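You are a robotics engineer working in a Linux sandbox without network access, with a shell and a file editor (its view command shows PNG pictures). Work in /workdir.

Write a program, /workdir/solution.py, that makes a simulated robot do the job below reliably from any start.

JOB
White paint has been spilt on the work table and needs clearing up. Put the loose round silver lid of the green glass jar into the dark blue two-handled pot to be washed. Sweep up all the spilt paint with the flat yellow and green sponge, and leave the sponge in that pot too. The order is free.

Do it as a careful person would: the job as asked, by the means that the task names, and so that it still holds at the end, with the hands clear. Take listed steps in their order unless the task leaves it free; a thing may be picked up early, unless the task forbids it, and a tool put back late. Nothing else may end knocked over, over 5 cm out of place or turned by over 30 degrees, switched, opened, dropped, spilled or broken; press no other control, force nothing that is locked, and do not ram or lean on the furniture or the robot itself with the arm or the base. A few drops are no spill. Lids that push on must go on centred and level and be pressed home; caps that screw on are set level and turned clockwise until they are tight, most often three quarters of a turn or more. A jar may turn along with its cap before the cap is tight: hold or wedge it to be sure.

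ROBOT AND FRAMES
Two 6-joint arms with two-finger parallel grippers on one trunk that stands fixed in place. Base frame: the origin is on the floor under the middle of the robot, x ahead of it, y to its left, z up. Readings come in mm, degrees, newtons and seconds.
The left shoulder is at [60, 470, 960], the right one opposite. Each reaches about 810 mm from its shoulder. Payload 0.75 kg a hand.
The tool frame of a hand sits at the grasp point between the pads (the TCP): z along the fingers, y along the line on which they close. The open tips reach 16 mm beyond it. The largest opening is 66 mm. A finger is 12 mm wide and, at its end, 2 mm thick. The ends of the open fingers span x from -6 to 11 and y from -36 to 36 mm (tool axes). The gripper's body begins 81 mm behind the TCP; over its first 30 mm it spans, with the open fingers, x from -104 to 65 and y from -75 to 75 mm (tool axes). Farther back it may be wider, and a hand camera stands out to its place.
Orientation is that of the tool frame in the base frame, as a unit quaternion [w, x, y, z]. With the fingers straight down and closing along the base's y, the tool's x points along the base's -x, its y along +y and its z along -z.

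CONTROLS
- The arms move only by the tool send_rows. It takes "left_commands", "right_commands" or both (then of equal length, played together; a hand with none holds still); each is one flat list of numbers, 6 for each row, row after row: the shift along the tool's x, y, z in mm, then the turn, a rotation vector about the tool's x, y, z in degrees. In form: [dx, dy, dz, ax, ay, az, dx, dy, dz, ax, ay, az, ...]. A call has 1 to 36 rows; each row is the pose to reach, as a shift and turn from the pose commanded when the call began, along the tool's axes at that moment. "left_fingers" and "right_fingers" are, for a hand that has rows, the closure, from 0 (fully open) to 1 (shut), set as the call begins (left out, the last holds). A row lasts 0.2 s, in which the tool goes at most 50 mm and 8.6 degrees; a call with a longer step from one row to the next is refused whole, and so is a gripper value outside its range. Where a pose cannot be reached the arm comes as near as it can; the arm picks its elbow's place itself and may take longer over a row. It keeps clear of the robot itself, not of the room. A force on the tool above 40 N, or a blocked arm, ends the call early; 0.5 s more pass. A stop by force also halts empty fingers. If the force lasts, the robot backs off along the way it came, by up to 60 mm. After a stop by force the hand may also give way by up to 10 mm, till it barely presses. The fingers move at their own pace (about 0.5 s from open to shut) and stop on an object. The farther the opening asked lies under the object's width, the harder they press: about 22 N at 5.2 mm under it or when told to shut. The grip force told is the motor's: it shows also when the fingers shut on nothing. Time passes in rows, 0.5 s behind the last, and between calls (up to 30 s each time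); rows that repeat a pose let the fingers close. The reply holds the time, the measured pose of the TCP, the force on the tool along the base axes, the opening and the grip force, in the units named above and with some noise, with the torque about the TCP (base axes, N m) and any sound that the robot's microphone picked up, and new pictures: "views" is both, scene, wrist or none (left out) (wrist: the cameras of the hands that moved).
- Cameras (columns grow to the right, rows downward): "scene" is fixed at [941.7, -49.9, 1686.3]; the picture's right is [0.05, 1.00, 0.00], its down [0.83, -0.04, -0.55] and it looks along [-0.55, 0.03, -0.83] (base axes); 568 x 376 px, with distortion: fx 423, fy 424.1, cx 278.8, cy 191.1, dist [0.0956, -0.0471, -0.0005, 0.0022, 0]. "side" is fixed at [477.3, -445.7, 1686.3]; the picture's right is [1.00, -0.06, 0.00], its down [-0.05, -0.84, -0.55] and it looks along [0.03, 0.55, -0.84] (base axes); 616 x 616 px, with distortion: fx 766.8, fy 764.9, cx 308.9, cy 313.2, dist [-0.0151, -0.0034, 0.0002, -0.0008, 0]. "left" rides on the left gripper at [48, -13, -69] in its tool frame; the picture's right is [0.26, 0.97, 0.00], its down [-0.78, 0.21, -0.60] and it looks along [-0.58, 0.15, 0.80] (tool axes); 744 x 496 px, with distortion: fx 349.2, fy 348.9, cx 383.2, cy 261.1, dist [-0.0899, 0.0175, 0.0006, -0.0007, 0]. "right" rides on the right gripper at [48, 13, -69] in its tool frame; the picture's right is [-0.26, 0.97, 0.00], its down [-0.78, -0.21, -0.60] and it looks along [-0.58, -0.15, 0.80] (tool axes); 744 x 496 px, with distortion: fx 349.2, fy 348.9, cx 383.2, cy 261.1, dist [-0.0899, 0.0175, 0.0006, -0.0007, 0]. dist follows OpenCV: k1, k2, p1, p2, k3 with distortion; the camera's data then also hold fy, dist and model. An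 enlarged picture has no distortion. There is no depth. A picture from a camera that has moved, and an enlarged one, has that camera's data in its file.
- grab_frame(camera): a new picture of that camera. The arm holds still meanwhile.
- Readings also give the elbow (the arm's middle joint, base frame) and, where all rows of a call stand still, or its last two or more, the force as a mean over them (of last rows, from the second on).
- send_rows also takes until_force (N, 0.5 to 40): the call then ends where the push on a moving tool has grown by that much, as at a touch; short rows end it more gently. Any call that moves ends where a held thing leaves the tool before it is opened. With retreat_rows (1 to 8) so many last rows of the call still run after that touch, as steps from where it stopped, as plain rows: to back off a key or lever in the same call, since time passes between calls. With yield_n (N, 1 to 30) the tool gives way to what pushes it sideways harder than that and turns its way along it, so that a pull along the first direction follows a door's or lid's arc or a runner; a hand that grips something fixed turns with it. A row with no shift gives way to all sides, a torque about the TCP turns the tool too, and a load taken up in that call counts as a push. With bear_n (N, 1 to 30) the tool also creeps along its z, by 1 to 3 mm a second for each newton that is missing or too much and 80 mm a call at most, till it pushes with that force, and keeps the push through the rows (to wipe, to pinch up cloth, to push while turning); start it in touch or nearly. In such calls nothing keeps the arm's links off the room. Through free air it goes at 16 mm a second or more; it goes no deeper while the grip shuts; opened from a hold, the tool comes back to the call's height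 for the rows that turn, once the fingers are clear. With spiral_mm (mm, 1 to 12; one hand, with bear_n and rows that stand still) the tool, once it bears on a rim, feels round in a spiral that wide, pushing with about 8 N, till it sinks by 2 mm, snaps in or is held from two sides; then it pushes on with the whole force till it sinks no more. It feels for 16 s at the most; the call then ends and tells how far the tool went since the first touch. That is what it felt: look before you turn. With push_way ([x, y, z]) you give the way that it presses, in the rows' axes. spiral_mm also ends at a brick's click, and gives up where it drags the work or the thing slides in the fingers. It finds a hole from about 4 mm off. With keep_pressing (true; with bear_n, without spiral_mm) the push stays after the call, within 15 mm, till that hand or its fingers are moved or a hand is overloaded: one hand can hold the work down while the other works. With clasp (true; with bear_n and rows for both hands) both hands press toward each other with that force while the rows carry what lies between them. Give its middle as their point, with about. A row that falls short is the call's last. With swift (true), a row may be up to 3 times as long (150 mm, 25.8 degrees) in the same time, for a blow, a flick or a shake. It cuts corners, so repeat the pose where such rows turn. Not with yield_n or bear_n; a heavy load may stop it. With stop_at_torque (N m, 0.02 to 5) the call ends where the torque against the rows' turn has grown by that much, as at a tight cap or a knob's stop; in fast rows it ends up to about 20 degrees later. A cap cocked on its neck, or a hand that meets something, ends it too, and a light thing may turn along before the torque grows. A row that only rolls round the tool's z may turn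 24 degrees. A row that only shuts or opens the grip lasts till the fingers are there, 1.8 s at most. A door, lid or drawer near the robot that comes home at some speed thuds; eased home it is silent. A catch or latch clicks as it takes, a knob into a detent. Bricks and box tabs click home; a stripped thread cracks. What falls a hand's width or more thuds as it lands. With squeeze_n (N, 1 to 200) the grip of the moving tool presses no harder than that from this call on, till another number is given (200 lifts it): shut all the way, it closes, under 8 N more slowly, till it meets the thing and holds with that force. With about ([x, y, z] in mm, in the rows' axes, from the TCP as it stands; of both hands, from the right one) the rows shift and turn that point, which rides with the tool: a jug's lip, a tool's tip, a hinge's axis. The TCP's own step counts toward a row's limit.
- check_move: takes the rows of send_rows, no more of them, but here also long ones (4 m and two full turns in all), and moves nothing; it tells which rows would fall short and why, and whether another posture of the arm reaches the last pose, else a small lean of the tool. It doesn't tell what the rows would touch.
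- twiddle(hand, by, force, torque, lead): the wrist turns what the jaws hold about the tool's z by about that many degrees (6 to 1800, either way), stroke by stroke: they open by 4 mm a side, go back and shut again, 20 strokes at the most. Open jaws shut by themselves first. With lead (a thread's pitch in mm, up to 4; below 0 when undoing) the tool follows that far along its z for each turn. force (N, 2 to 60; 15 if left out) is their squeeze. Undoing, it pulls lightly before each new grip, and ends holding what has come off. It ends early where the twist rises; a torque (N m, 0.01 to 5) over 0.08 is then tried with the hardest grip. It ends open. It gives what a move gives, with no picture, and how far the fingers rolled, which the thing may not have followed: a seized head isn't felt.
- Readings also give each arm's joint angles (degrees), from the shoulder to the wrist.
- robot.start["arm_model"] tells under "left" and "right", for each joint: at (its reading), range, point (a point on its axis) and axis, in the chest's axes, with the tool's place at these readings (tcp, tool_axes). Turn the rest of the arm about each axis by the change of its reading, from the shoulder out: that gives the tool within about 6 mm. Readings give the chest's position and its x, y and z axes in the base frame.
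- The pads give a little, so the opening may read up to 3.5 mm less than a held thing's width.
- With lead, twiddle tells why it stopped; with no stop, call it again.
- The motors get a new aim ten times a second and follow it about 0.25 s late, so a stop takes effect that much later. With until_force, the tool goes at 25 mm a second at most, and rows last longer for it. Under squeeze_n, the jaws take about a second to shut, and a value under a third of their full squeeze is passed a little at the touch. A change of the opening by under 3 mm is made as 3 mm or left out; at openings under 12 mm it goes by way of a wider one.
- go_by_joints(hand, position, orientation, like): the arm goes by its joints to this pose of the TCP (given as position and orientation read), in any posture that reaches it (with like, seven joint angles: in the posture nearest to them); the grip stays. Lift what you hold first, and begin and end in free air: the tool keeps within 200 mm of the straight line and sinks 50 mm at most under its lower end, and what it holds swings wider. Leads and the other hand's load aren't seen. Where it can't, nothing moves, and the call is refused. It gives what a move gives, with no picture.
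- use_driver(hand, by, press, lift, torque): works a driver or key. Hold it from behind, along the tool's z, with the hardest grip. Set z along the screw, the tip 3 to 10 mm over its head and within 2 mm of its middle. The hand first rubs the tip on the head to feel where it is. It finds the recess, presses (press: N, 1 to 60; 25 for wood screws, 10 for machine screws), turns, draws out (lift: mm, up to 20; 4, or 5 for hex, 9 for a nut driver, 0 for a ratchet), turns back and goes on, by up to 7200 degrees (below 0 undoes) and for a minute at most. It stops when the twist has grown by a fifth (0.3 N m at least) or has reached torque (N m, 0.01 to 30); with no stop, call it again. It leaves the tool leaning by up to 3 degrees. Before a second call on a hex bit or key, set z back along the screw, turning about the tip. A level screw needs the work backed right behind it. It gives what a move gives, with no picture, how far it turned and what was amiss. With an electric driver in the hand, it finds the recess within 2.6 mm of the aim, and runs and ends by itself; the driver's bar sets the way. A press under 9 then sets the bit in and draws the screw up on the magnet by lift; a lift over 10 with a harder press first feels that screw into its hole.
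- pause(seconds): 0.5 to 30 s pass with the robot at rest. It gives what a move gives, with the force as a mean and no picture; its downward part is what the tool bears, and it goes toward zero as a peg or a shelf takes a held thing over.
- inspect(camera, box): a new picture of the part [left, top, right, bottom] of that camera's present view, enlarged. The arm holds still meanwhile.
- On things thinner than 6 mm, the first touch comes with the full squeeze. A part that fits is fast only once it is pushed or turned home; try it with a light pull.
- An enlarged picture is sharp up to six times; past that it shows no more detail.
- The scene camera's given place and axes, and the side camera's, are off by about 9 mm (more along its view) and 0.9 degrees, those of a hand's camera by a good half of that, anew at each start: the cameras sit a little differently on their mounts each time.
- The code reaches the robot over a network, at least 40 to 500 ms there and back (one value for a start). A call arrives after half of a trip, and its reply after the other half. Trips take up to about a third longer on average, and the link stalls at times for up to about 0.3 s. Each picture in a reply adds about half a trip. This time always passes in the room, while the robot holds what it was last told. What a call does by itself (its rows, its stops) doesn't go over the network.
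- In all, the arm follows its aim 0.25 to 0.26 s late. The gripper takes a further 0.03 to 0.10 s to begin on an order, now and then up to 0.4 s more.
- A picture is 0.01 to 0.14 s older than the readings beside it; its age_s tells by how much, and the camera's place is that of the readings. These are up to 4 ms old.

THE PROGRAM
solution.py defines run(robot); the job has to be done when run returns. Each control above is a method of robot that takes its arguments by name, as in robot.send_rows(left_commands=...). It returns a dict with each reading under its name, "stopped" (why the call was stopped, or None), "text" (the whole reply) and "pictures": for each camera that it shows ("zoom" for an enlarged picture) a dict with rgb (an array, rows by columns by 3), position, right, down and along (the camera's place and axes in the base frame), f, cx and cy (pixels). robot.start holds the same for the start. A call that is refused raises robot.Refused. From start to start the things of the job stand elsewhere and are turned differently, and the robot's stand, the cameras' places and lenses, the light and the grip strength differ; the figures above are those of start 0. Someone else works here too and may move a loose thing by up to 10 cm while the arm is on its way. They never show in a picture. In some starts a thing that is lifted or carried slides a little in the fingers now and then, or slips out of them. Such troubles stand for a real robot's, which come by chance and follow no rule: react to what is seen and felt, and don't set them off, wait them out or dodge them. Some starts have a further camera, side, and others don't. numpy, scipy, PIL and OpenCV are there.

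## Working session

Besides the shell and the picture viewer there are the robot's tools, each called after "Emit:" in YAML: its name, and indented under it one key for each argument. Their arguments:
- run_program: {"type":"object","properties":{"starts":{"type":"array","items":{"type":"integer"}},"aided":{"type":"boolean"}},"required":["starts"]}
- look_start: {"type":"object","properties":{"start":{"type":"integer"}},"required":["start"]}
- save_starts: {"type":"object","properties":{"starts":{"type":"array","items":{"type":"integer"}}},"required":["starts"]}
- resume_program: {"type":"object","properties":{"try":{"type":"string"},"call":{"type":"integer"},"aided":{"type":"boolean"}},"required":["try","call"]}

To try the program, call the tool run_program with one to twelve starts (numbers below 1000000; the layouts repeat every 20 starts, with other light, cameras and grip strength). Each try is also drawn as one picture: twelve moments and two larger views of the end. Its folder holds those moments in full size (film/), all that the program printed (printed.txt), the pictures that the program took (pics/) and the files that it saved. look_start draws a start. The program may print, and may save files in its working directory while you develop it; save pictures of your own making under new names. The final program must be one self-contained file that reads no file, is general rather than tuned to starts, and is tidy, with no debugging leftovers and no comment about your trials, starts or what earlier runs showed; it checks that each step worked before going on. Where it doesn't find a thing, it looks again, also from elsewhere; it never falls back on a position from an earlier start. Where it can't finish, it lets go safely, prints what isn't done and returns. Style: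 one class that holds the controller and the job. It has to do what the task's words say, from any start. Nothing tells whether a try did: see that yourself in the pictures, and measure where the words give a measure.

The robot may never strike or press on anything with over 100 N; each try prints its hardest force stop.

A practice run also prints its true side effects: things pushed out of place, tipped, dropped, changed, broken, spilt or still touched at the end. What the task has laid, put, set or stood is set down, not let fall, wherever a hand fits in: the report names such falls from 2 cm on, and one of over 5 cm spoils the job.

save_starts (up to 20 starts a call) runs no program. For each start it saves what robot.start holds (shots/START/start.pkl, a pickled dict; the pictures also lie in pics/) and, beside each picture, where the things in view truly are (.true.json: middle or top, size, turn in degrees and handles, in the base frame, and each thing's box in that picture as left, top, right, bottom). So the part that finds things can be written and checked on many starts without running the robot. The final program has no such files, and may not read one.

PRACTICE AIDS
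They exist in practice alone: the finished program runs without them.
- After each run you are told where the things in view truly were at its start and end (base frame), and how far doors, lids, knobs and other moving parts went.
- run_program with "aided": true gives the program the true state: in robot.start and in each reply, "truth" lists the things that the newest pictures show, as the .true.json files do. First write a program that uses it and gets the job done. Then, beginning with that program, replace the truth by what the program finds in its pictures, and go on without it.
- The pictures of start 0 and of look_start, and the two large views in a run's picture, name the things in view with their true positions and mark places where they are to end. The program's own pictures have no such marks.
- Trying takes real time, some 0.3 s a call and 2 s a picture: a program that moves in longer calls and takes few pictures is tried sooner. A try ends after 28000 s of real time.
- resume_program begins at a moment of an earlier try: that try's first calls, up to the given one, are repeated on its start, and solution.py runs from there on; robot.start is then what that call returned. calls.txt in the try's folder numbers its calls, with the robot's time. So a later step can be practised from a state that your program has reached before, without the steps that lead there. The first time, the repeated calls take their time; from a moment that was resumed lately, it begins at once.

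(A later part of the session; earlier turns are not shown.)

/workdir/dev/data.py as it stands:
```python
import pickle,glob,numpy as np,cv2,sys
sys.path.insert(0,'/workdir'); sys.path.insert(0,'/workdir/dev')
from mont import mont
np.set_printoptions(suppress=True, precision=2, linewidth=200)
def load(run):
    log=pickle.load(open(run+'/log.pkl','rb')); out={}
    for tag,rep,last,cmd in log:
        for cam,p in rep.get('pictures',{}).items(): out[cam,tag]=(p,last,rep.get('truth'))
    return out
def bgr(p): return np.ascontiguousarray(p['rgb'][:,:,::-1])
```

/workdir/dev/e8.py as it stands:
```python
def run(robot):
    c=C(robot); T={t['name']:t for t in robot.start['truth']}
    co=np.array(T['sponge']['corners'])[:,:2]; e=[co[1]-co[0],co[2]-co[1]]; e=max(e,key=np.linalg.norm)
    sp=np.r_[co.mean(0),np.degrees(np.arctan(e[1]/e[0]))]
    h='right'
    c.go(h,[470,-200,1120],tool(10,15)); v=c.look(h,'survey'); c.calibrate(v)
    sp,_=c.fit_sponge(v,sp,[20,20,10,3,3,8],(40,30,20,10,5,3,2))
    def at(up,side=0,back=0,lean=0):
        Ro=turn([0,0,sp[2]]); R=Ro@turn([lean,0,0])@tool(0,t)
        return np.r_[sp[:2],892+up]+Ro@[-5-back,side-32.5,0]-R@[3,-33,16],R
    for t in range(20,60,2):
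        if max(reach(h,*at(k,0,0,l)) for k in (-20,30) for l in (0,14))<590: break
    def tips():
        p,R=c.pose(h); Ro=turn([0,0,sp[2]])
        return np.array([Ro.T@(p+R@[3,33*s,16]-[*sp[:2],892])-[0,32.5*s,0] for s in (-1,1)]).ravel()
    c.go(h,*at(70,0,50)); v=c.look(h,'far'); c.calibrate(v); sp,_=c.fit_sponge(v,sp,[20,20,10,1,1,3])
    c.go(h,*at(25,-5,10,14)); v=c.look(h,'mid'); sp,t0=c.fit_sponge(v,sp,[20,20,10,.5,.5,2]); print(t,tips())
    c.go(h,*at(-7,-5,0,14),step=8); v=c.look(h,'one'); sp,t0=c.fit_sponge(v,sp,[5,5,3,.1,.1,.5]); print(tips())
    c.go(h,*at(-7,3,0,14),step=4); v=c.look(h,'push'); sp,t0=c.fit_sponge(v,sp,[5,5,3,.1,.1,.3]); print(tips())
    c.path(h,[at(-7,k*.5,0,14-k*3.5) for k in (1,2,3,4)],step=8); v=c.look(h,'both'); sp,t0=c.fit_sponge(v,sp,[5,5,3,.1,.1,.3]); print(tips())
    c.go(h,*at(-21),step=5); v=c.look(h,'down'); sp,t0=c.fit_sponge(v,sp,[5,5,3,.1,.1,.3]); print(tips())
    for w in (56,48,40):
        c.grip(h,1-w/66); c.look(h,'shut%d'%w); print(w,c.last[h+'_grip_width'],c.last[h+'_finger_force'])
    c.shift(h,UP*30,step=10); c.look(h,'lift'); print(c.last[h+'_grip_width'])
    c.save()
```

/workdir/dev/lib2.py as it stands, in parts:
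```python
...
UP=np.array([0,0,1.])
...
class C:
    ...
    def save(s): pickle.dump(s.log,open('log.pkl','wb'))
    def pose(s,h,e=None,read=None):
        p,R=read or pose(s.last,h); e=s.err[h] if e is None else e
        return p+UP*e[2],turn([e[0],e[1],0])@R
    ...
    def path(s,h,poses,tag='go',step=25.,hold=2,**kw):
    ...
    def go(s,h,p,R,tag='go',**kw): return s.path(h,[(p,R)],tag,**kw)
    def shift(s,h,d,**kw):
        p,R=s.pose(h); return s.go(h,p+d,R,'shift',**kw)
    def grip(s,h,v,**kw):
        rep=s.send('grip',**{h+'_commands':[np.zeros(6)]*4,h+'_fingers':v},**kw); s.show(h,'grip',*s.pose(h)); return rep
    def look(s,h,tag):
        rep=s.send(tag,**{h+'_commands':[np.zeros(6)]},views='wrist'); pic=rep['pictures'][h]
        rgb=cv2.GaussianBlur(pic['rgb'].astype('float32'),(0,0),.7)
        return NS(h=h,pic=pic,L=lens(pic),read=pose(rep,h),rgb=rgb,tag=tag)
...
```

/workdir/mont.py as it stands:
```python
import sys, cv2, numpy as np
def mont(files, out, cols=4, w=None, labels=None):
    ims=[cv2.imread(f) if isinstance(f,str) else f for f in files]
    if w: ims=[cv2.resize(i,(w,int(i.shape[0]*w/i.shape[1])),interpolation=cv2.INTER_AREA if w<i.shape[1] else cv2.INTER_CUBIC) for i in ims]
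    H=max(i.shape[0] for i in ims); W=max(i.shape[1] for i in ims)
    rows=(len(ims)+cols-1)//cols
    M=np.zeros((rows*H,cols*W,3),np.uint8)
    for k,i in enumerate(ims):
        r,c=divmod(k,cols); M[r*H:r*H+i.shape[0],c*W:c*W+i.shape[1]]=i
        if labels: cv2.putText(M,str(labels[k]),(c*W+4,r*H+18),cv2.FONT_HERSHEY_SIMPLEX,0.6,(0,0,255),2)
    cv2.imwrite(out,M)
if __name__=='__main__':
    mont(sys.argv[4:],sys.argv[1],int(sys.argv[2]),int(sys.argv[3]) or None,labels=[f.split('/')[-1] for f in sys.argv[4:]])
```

View /workdir/runs/009_start9/film.png

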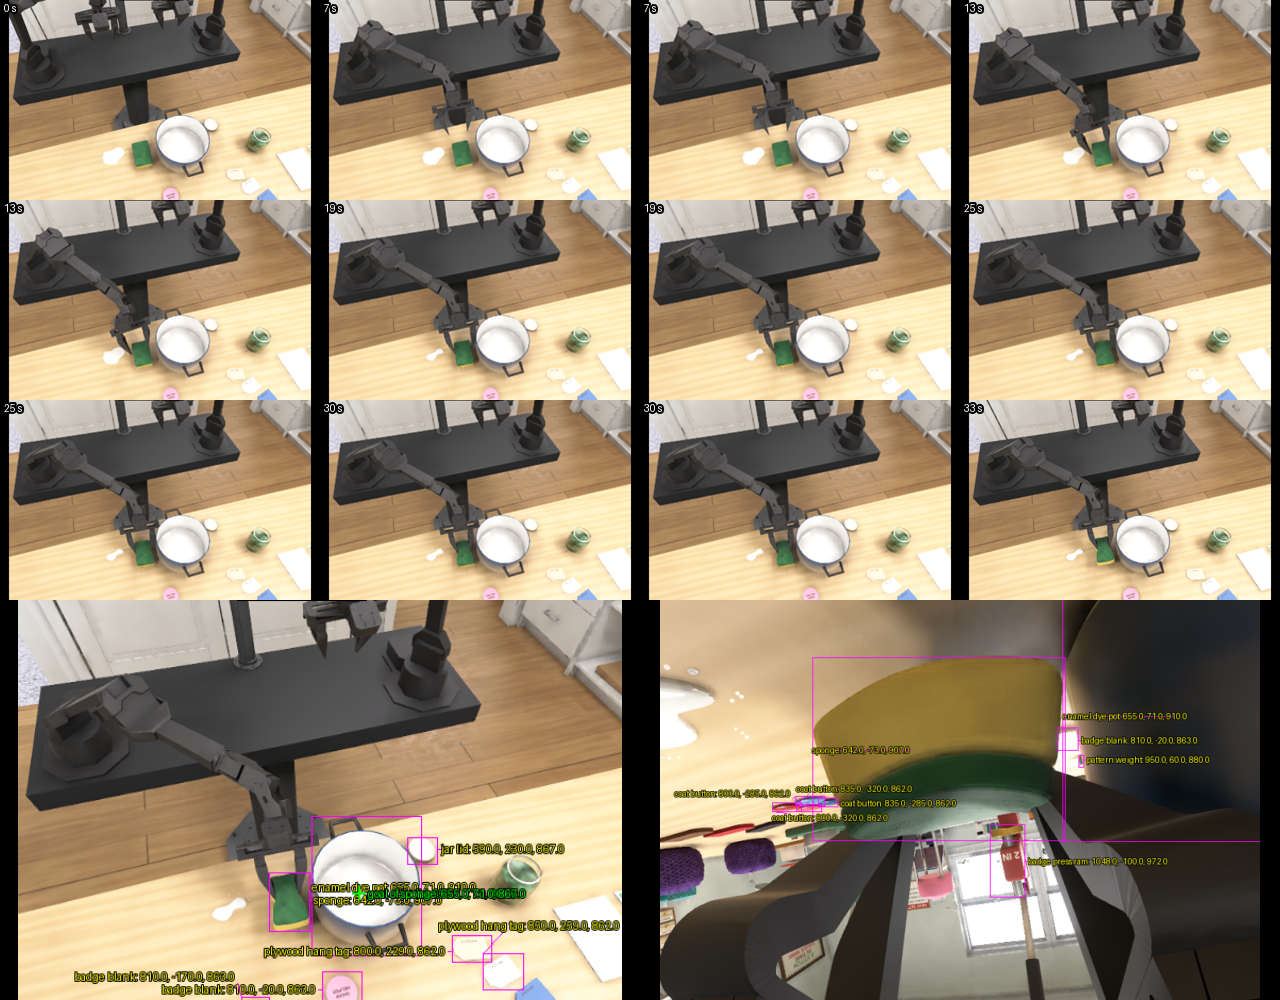

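View /workdir/runs/009_start7/film.png

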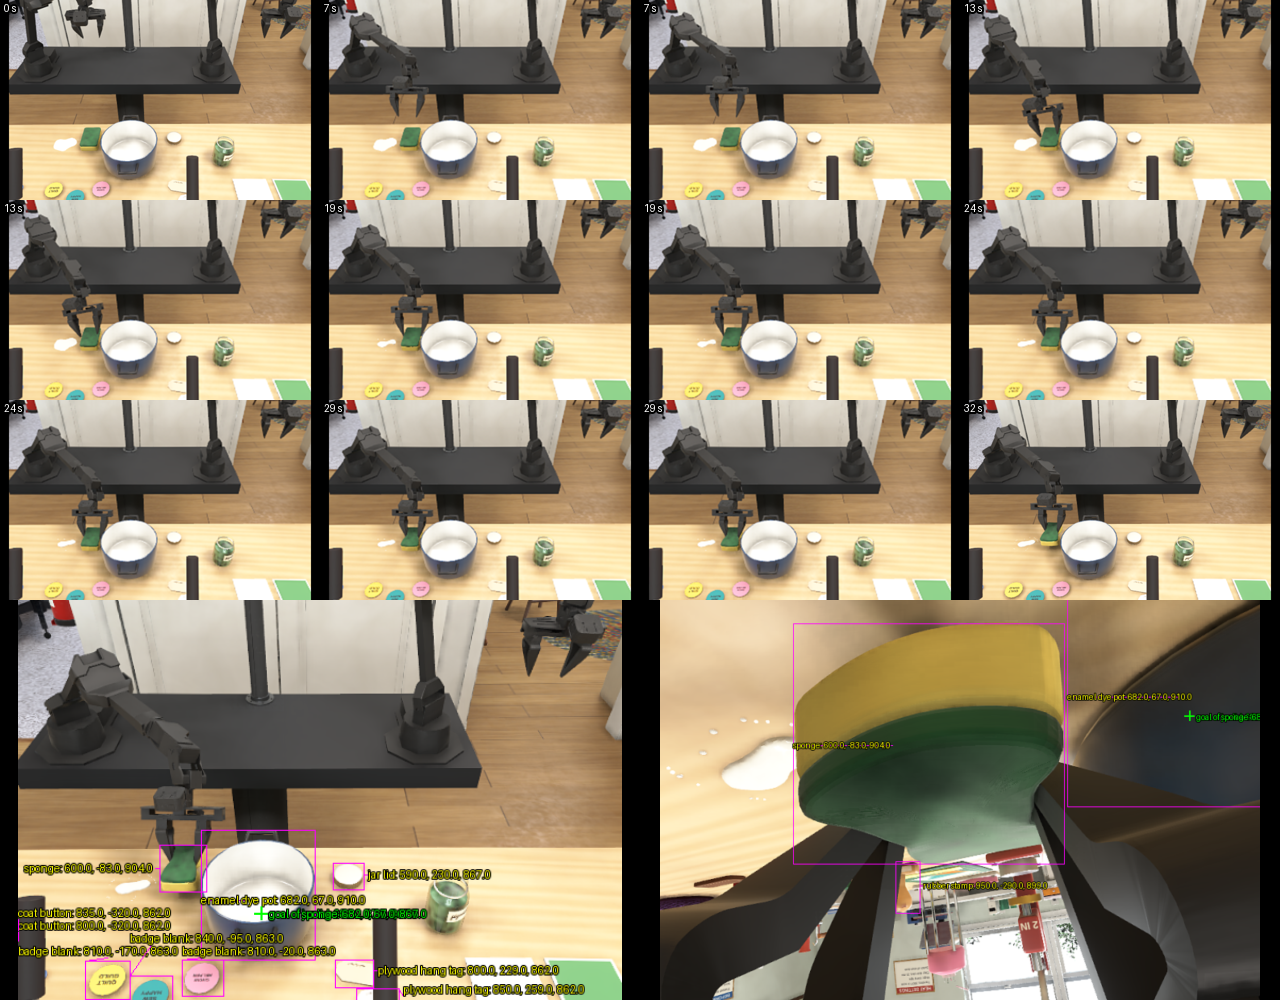

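```bash
cd /workdir; python3 - <<'E'
s=open('dev/e8.py').read()
a=s.index("    for w in (56,48,40)")
s=s[:a].replace("print(t,tips())","").replace("; print(tips())","")+'''    print(tips())
    mode=int(robot.start['pictures']['scene']['rgb'].sum())%3
    if mode==0: c.grip(h,1-36/66)
    else:
        c.grip(h,1.,squeeze_n=(8,12)[mode-1]); c.grip(h,1.)
    print('mode',mode,c.last[h+'_grip_width'],c.last[h+'_finger_force'])
    p,R=c.pose(h); rel=np.r_[sp[:2],860]-p
    c.shift(h,UP*30,step=10); c.look(h,'lift'); c.log.append(('z0',robot.grab_frame(camera='side'),0,0))
    P=np.array([605,T['jar lid']['centre'][1]-430,860.])-rel
    c.go(h,P+[0,60,30],R); c.go(h,P+[0,60,-3],R,step=10); c.look(h,'touch')
    c.path(h,[(P+[0,-60,-3],R)],'wipe',step=12); c.look(h,'wiped')
    c.go(h,P+[-90,-60,110],R); c.look(h,'after1'); c.log.append(('z1',robot.grab_frame(camera='side'),0,0))
    c.go(h,P+[0,-60,30],R); c.go(h,P+[0,-60,-6],R,step=10)
    c.path(h,[(P+[0,60,-6],R),(P+[20,60,-6],R),(P+[20,-60,-6],R)],'wipe',step=12); c.look(h,'wiped2')
    c.go(h,P+[-90,-60,110],R); c.look(h,'after2'); c.log.append(('z2',robot.grab_frame(camera='side'),0,0))
    print(c.last[h+'_grip_width'],c.last[h+'_finger_force'])
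    c.save()
'''
open('dev/e9.py','w').write(s)
E
cat dev/kin.py dev/vis0.py dev/lib2.py dev/e9.py > solution.py; python3 - <<'E'
import json,numpy as np
for s in range(20):
    T={x['name']:x for x in json.load(open(f'/workdir/shots/{s}/pics/000_side.true.json'))['things']}
    for x in json.load(open(f'/workdir/shots/{s}/pics/000_scene.true.json'))['things']: T[x['name']]=x
    p=T['enamel dye pot']['centre']; print(s,p,round(np.hypot(p[0]-60,p[1]-470)),T['enamel dye pot']['yaw'],T.get('jar lid',{}).get('centre'),T['sponge']['centre'])
E
```

```text
0 [611.0, 17.0, 910.0] 713 174.0 [590.0, 180.0, 867.0] [600.0, -140.0, 876.0]
1 [655.0, 70.0, 910.0] 717 -180.0 [590.0, 230.0, 867.0] [632.0, -85.0, 876.0]
2 [643.0, 54.0, 910.0] 716 1.0 [590.0, 230.0, 867.0] [600.0, -90.0, 876.0]
3 [655.0, 120.0, 910.0] 690 -180.0 [590.0, 280.0, 867.0] [586.0, -32.0, 876.0]
4 [636.0, 70.0, 910.0] 701 2.0 [590.0, 230.0, 867.0] [600.0, -90.0, 876.0]
5 [655.0, 70.0, 910.0] 717 -180.0 [590.0, 230.0, 867.0] [600.0, -90.0, 876.0]
6 [655.0, 70.0, 910.0] 717 -180.0 [590.0, 230.0, 867.0] [638.0, -85.0, 876.0]
7 [682.0, 67.0, 910.0] 741 -178.0 [590.0, 230.0, 867.0] [600.0, -90.0, 876.0]
8 [639.0, 71.0, 910.0] 703 -174.0 [590.0, 230.0, 867.0] [600.0, -90.0, 876.0]
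9 [655.0, 70.0, 910.0] 717 -180.0 [590.0, 230.0, 867.0] [642.0, -82.0, 876.0]
10 [634.0, 4.0, 910.0] 739 0.0 [590.0, 180.0, 867.0] [641.0, -144.0, 876.0]
11 [655.0, 70.0, 910.0] 717 -180.0 [590.0, 230.0, 867.0] [600.0, -90.0, 876.0]
12 [644.0, 73.0, 910.0] 706 -4.0 [590.0, 230.0, 867.0] [595.0, -82.0, 876.0]
13 [655.0, 70.0, 910.0] 717 -180.0 [590.0, 230.0, 867.0] [661.0, -83.0, 876.0]
14 [655.0, 70.0, 910.0] 717 -180.0 [590.0, 230.0, 867.0] [573.0, -84.0, 876.0]
15 [655.0, 70.0, 910.0] 717 -180.0 [590.0, 230.0, 867.0] [613.0, -88.0, 876.0]
16 [655.0, 70.0, 910.0] 717 -180.0 [590.0, 230.0, 867.0] [594.0, -79.0, 876.0]
17 [655.0, 70.0, 910.0] 717 -180.0 [590.0, 230.0, 867.0] [600.0, -90.0, 876.0]
18 [655.0, 70.0, 910.0] 717 -180.0 [590.0, 230.0, 867.0] [600.0, -90.0, 876.0]
19 [668.0, 73.0, 910.0] 726 -7.0 [590.0, 230.0, 867.0] [600.0, -90.0, 876.0]
```

Emit:
run_program:
  starts: [0,3,7,13,9,14]
  aided: true

```text
start 0: the program ran to its end; ended at 66 s after 34 calls; force stops 0; side effects: sponge is still touched; picture: runs/010_start0/film.png
truly, at the start (base frame, mm): jar lid middle [590.0, 180.0, 867.0], turned 90.0 degrees; enamel dye pot middle [611.0, 17.0, 910.0], turned 174.0 degrees; sponge middle [600.0, -140.0, 876.0]
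truly, at the end (base frame, mm): jar lid middle [590.0, 180.0, 867.0], turned 90.0 degrees; enamel dye pot middle [613.0, 21.0, 910.0], turned 175.0 degrees; sponge middle [512.0, -310.0, 981.0]; coat button middle [800.0, -335.0, 862.0], turned 142.0 degrees; coat button middle [800.0, -370.0, 862.0], turned 56.0 degrees; badge blank middle [810.0, -220.0, 863.0], turned -90.0 degrees; coat button middle [835.0, -335.0, 862.0], turned -48.0 degrees; coat button middle [835.0, -370.0, 862.0], turned 165.0 degrees; badge blank middle [840.0, -145.0, 863.0], turned -90.0 degrees; leather fob middle [800.0, -550.0, 863.0], turned 90.0 degrees; badge blank middle [810.0, -70.0, 863.0], turned -90.0 degrees
[ -1.3  -0.   -9.8  -0.4   1.  -10.8]
mode 1 35.7 6.6
25.6 6.2

start 3: the program ran to its end; ended at 70 s after 34 calls; force stops 0; side effects: sponge is still touched; picture: runs/010_start3/film.png
truly, at the start (base frame, mm): jar lid middle [590.0, 280.0, 867.0], turned 90.0 degrees; enamel dye pot middle [655.0, 120.0, 910.0], turned -180.0 degrees; sponge middle [586.0, -32.0, 876.0]
truly, at the end (base frame, mm): jar lid middle [590.0, 280.0, 867.0], turned 90.0 degrees; enamel dye pot middle [655.0, 120.0, 910.0], turned -180.0 degrees; sponge middle [511.0, -218.0, 985.0]; coat button middle [800.0, -235.0, 862.0], turned 142.0 degrees; coat button middle [800.0, -270.0, 862.0], turned 56.0 degrees; badge blank middle [810.0, -120.0, 863.0], turned -90.0 degrees; coat button middle [835.0, -235.0, 862.0], turned -48.0 degrees; coat button middle [835.0, -270.0, 862.0], turned 165.0 degrees; leather fob middle [800.0, -450.0, 863.0], turned 90.0 degrees; badge blank middle [840.0, -45.0, 863.0], turned -90.0 degrees; badge blank middle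 [810.0, 30.0, 863.0], turned -90.0 degrees; leather fob middle [845.0, -430.0, 863.0], turned 87.0 degrees
[ -6.1  -0.9 -23.   -6.3   0.1 -23.1]
mode 2 35.6 10.0
33.0 10.3

start 7: the program ran to its end; ended at 56 s after 34 calls; force stops 0; side effects: sponge is still touched; picture: runs/010_start7/film.png
truly, at the start (base frame, mm): jar lid middle [590.0, 230.0, 867.0], turned 90.0 degrees; enamel dye pot middle [682.0, 67.0, 910.0], turned -178.0 degrees; sponge middle [600.0, -90.0, 876.0]
truly, at the end (base frame, mm): jar lid middle [590.0, 230.0, 867.0], turned 90.0 degrees; enamel dye pot middle [682.0, 67.0, 910.0], turned -178.0 degrees; sponge middle [516.0, -278.0, 989.0]; coat button middle [800.0, -285.0, 862.0], turned 142.0 degrees; coat button middle [800.0, -320.0, 862.0], turned 56.0 degrees; badge blank middle [810.0, -170.0, 863.0], turned -90.0 degrees; coat button middle [835.0, -285.0, 862.0], turned -48.0 degrees; coat button middle [835.0, -320.0, 862.0], turned 165.0 degrees; leather fob middle [800.0, -500.0, 863.0], turned 90.0 degrees; badge blank middle [840.0, -95.0, 863.0], turned -90.0 degrees; leather fob middle [845.0, -480.0, 863.0], turned 87.0 degrees; badge blank middle [810.0, -20.0, 863.0], turned -90.0 degrees; leather fob middle [890.0, -460.0, 863.0], turned 101.0 degrees
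[ -4.7  -1.  -19.4  -4.5   0.  -19.4]
mode 1 48.5 5.5
48.5 5.3

start 13: the program ran to its end; ended at 67 s after 33 calls; force stops 0; side effects: sponge is still touched; picture: runs/010_start13/film.png
truly, at the start (base frame, mm): jar lid middle [590.0, 230.0, 867.0], turned 90.0 degrees; enamel dye pot middle [655.0, 70.0, 910.0], turned -180.0 degrees; sponge middle [661.0, -83.0, 876.0]
truly, at the end (base frame, mm): jar lid middle [590.0, 230.0, 867.0], turned 90.0 degrees; enamel dye pot middle [655.0, 70.0, 910.0], turned -180.0 degrees; sponge middle [516.0, -272.0, 986.0]; coat button middle [800.0, -285.0, 862.0], turned 142.0 degrees; coat button middle [800.0, -320.0, 862.0], turned 56.0 degrees; badge blank middle [810.0, -170.0, 863.0], turned -90.0 degrees; coat button middle [835.0, -285.0, 862.0], turned -48.0 degrees; coat button middle [835.0, -320.0, 862.0], turned 165.0 degrees; leather fob middle [800.0, -500.0, 863.0], turned 90.0 degrees; badge blank middle [840.0, -95.0, 863.0], turned -90.0 degrees; badge blank middle [810.0, -20.0, 863.0], turned -90.0 degrees; leather fob middle [845.0, -480.0, 863.0], turned 87.0 degrees
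truly, parts that move: badge press ram slides from 0 (shut) to 42 (open) mm: -0 at the start, -0 to -0 on the way, -0 at the end
[ -4.8   0.1 -15.8  -5.6   1.1 -15.7]
mode 0 37.4 8.0
37.3 7.8

start 9: the program ran to its end; ended at 57 s after 34 calls; force stops 0; side effects: sponge is still touched; picture: runs/010_start9/film.png
truly, at the start (base frame, mm): jar lid middle [590.0, 230.0, 867.0], turned 90.0 degrees; enamel dye pot middle [655.0, 70.0, 910.0], turned -180.0 degrees; sponge middle [642.0, -82.0, 876.0]
truly, at the end (base frame, mm): jar lid middle [590.0, 230.0, 867.0], turned 90.0 degrees; enamel dye pot middle [655.0, 70.0, 910.0], turned -180.0 degrees; sponge middle [515.0, -260.0, 983.0]; coat button middle [800.0, -285.0, 862.0], turned 142.0 degrees; coat button middle [800.0, -320.0, 862.0], turned 56.0 degrees; badge blank middle [810.0, -170.0, 863.0], turned -90.0 degrees; coat button middle [835.0, -285.0, 862.0], turned -48.0 degrees; coat button middle [835.0, -320.0, 862.0], turned 165.0 degrees; badge blank middle [840.0, -95.0, 863.0], turned -90.0 degrees; leather fob middle [800.0, -500.0, 863.0], turned 90.0 degrees; badge blank middle [810.0, -20.0, 863.0], turned -90.0 degrees; leather fob middle [845.0, -480.0, 863.0], turned 87.0 degrees
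truly, parts that move: badge press ram slides from 0 (shut) to 42 (open) mm: -0 at the start, -0 to -0 on the way, -0 at the end
[ -4.5  -1.1 -16.4  -4.9  -0.1 -16.2]
mode 2 34.7 9.5
31.0 9.8

start 14: the program ran to its end; ended at 63 s after 33 calls; force stops 0; side effects: sponge is still touched; picture: runs/010_start14/film.png
truly, at the start (base frame, mm): jar lid middle [590.0, 230.0, 867.0], turned 90.0 degrees; enamel dye pot middle [655.0, 70.0, 910.0], turned -180.0 degrees; sponge middle [573.0, -84.0, 876.0]
truly, at the end (base frame, mm): jar lid middle [590.0, 230.0, 867.0], turned 90.0 degrees; enamel dye pot middle [655.0, 70.0, 910.0], turned -180.0 degrees; sponge middle [515.0, -265.0, 987.0]; coat button middle [800.0, -285.0, 862.0], turned 142.0 degrees; coat button middle [800.0, -320.0, 862.0], turned 56.0 degrees; badge blank middle [810.0, -170.0, 863.0], turned -90.0 degrees; coat button middle [835.0, -285.0, 862.0], turned -48.0 degrees; coat button middle [835.0, -320.0, 862.0], turned 165.0 degrees; badge blank middle [840.0, -95.0, 863.0], turned -90.0 degrees; leather fob middle [800.0, -500.0, 863.0], turned 90.0 degrees; badge blank middle [810.0, -20.0, 863.0], turned -90.0 degrees
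[ -4.8  -0.6 -21.1  -5.3   0.4 -21.4]
mode 0 37.4 7.7
37.2 7.4
```

```bash
cd /workdir; for s in 0 7; do grep -v fit runs/010_start$s/dbg.txt | cut -c1-150; done; grep -c "left the" runs/010*/dbg.txt; python3 - <<'E'
import sys; sys.path.insert(0,'dev')
from data import *
ims=[];lb=[]
for s in (0,3,7,13,9,14):
    run=f'runs/010_start{s}'; d=load(run)
    for t in ('lift','wiped','after1','wiped2'): ims.append(bgr(d['right',t][0])); lb.append(f'{s} {t}')
    for t in ('z1','z2'):
        im=bgr(d['side',t][0]); ims.append(cv2.resize(im,(496,496))); lb.append(t)
mont(ims,'view/a.png',6,w=330,labels=lb)
E
```

```text
go r t 2.7 p [ 470.5 -199.4 1121. ] e [0.5 0.6 1. ] [ 0.2  0.5 -0.4] F [-13.8, -8.1, -7.6] w 65.9 0.0  
go r t 6.9 p [ 545.9 -135.9  977.2] e [ 1.7  0.3 -0.6] [ 0.2 -0.   0.7] F [-17.2, -14.9, -4.3] w 65.9 0.0  
go r t 10.3 p [ 583.5 -150.2  940.3] e [-0.5  0.2 -0.1] [-0.1 -0.2 -0.4] F [2.0, 1.4, 5.5] w 65.9 0.1  
go r t 13.9 p [ 593.3 -150.5  910.8] e [-0.1  1.   2.4] [0.2 0.1 0. ] F [2.7, 1.8, 5.4] w 65.9 0.1  
go r t 16.8 p [ 592.9 -144.6  906.4] e [-0.1 -1.1 -2. ] [-0. -0.  0.] F [-17.8, -11.9, 1.3] w 65.9 0.1  
go r t 20.2 p [ 593.7 -136.8  904. ] e [0.7 1.1 3.2] [ 0.3 -0.5 -0. ] F [-22.7, -17.8, -1.7] w 65.9 0.1  
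go r t 23.6 p [ 597.5 -137.2  896.9] e [ 4.3 -0.9 10. ] [ 0.5 -0.8 -0.4] F [-21.7, -18.0, 1.8] w 65.9 0.0  
grip r t 29.6 p [ 597.9 -135.6  896.6] e [0. 0. 0.] [0. 0. 0.] F [10.9, 6.7, 8.5] w 38.1 5.2  
grip r t 31.2 p [ 597.6 -135.6  896.4] e [0. 0. 0.] [0. 0. 0.] F [0.8, -0.2, 5.7] w 35.7 6.6  
shift r t 33.7 p [ 596.2 -133.7  929.8] e [-1.4  1.9  3.4] [ 0.5 -0.2 -0. ] F [7.8, 6.2, -4.1] w 30.0 5.9  
go r t 37.2 p [ 599.5 -187.2  925.1] e [-0.7  0.5 -1.3] [ 0.4  0.  -0. ] F [10.0, 5.5, -4.7] w 26.0 6.6  
go r t 39.6 p [ 600.9 -186.5  899.6] e [0.7 1.2 6.2] [ 0.2 -0.4  0.5] F [3.5, 3.8, 9.9] w 26.3 7.7  
wipe r t 44.2 p [ 599.6 -303.3  902.7] e [-0.6  4.4  9.3] [ 0.6 -1.1  0. ] F [17.2, 8.4, 0.3] w 26.0 6.8  
go r t 48.4 p [ 509.5 -311.9 1008.5] e [-0.7 -4.2  2.1] [-0.3 -0.3 -0.4] F [14.1, 5.1, 1.6] w 25.6 6.5  
go r t 52.3 p [ 598.3 -306.4  923.3] e [-1.9  1.3 -3.1] [0.2 0.6 0.2] F [-16.4, -5.9, 0.5] w 25.6 6.5  
go r t 54.5 p [ 602.8 -305.9  899. ] e [2.6 1.8 8.6] [ 0.2 -0.7  0.5] F [1.7, 1.4, 10.6] w 26.3 8.1  
wipe r t 60.3 p [ 622.1 -302.1  901.5] e [ 1.9  5.6 11.1] [ 0.8 -1.4 -0. ] F [18.1, 9.6, 2.4] w 26.0 7.7  
go r t 64.1 p [ 508.9 -310.7 1007.9] e [-1.3 -3.   1.5] [-0.4 -0.1 -0.4] F [10.4, 4.9, -2.2] w 25.6 6.5  
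go r t 3.0 p [ 470.4 -201.  1116.8] e [ 0.4 -1.  -3.2] [ 0.1  0.7 -0.1] F [-17.6, -11.2, -11.1] w 65.9 0.0  
go r t 6.9 p [550.1 -85.5 975.1] e [ 1.8  0.  -1.6] [-0.5  0.1  0.2] F [-16.2, -18.6, -2.3] w 65.9 0.1  
go r t 10.1 p [575.8 -81.8 938.9] e [-0.8  1.6 -0.4] [ 0.2  0.1 -0. ] F [20.5, 20.9, -0.6] w 65.9 0.1  
go r t 13.2 p [582.9 -83.8 904.7] e [-0.  -1.4 -2.6] [-0.3  0.3 -0.2] F [-4.0, -2.3, 5.0] w 65.9 0.0  
go r t 15.9 p [580.6 -74.9 904.2] e [-1.1 -0.7 -3.1] [0.  0.2 0.2] F [-18.9, -18.2, -1.0] w 65.9 0.0  
go r t 19.1 p [582.  -66.  901.9] e [0.1 1.1 2.1] [ 0.3 -0.2  0.1] F [-21.8, -24.5, -1.8] w 65.9 0.0  
go r t 21.9 p [585.2 -67.1 887. ] e [ 0.7 -0.9  1.3] [-0.1  0.  -0.1] F [-20.7, -23.0, -0.8] w 65.9 0.1  
grip r t 25.6 p [585.8 -66.4 888.9] e [0. 0. 0.] [0. 0. 0.] F [-8.8, -9.4, 2.0] w 48.5 4.9  
grip r t 27.0 p [585.8 -66.3 888.8] e [0. 0. 0.] [0. 0. 0.] F [-8.5, -9.0, 1.8] w 48.5 5.5  
shift r t 28.8 p [585.3 -66.  914.6] e [-0.5  0.3 -4.2] [-0.2  0.1 -0.1] F [-2.8, -3.6, -9.1] w 48.5 4.7  
go r t 31.6 p [ 592.6 -137.9  916.6] e [-1.5  1.7 -2.2] [-0.1  0.2  0.1] F [21.0, 19.1, -1.3] w 48.5 4.8  
go r t 33.6 p [ 595.4 -141.   887.7] e [ 1.3 -1.4  1.9] [-0.   0.2  0.1] F [1.0, 3.0, 6.8] w 48.5 5.1  
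wipe r t 37.6 p [ 594.  -258.3  887.4] e [-0.1  1.3  1.6] [ 0.7 -0.6 -0.4] F [16.2, 11.3, -4.6] w 48.5 5.1  
go r t 40.9 p [ 504.1 -261.6  999.1] e [ 0.  -2.   0.3] [-0.1 -0.   0.2] F [14.7, 9.2, -0.9] w 48.5 4.4  
go r t 44.0 p [ 592.4 -258.5  917.5] e [-1.7  1.1 -1.3] [-0.2  0.3 -0.1] F [-15.9, -7.9, 0.9] w 48.5 5.1  
go r t 46.0 p [ 596.3 -259.1  885.7] e [2.2 0.5 2.9] [ 0.2 -0.3  0.3] F [4.3, 3.3, 8.1] w 48.5 5.2  
wipe r t 51.6 p [ 614.7 -258.   886.3] e [0.6 1.6 3.5] [ 0.4 -0.4 -0.3] F [18.7, 11.9, -2.4] w 48.5 5.2  
go r t 55.1 p [ 503.6 -261.6 1001.9] e [-0.5 -2.   3.1] [ 0.2 -0.9 -0.3] F [15.4, 9.4, -0.1] w 48.5 5.5  
runs/010_start0/dbg.txt:0
runs/010_start13/dbg.txt:1
runs/010_start14/dbg.txt:1
runs/010_start3/dbg.txt:0
runs/010_start7/dbg.txt:0
runs/010_start9/dbg.txt:0
```

View /workdir/view/a.png

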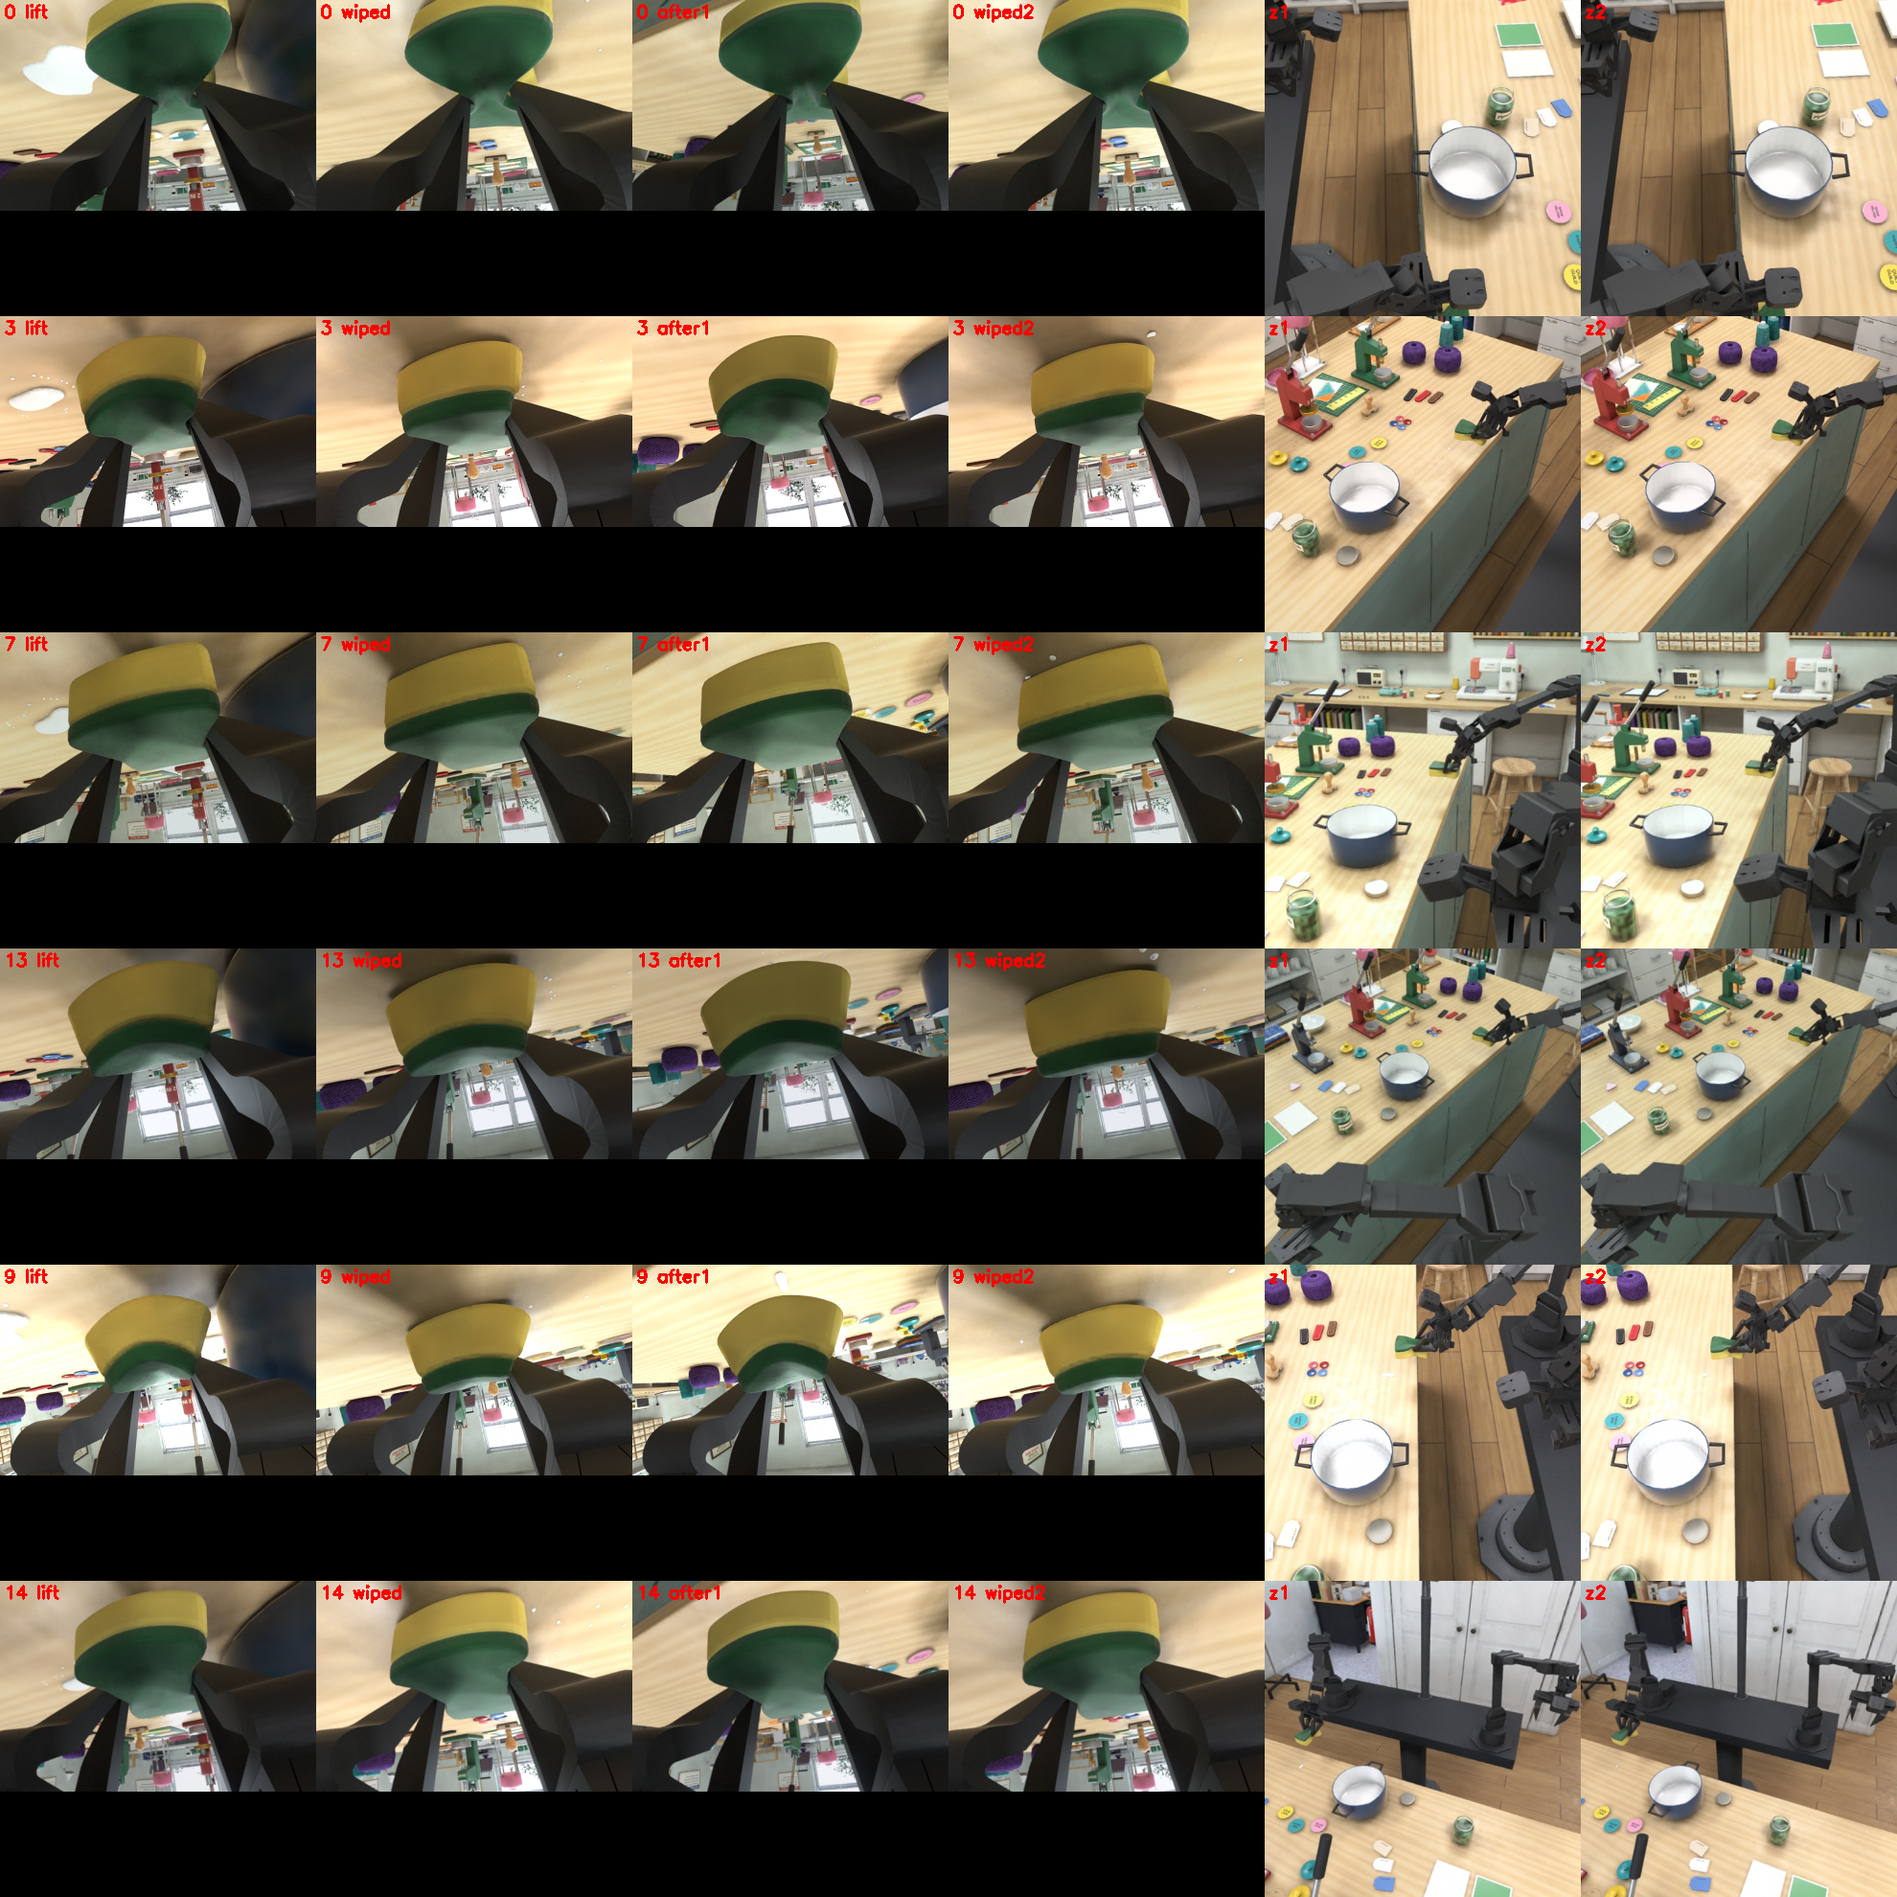

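```bash
cd /workdir; python3 - <<'E'
import sys; sys.path.insert(0,'dev')
from data import *
ims=[];lb=[]
for s in (3,7,13,9):
    run=f'runs/010_start{s}'; d=load(run)
    for t in ('touch','wiped','wiped2'): ims.append(bgr(d['right',t][0])[:300]); lb.append(f'{s} {t}')
    for t in ('after1','after2'): ims.append(bgr(d['right',t][0])[:300]); lb.append(f'{s} {t}')
    ims.append(bgr(d['right','lift'][0])[:300]); lb.append(f'{s} lift')
mont(ims,'view/a.png',3,w=640,labels=lb)
E
```

```text
(no output)
```

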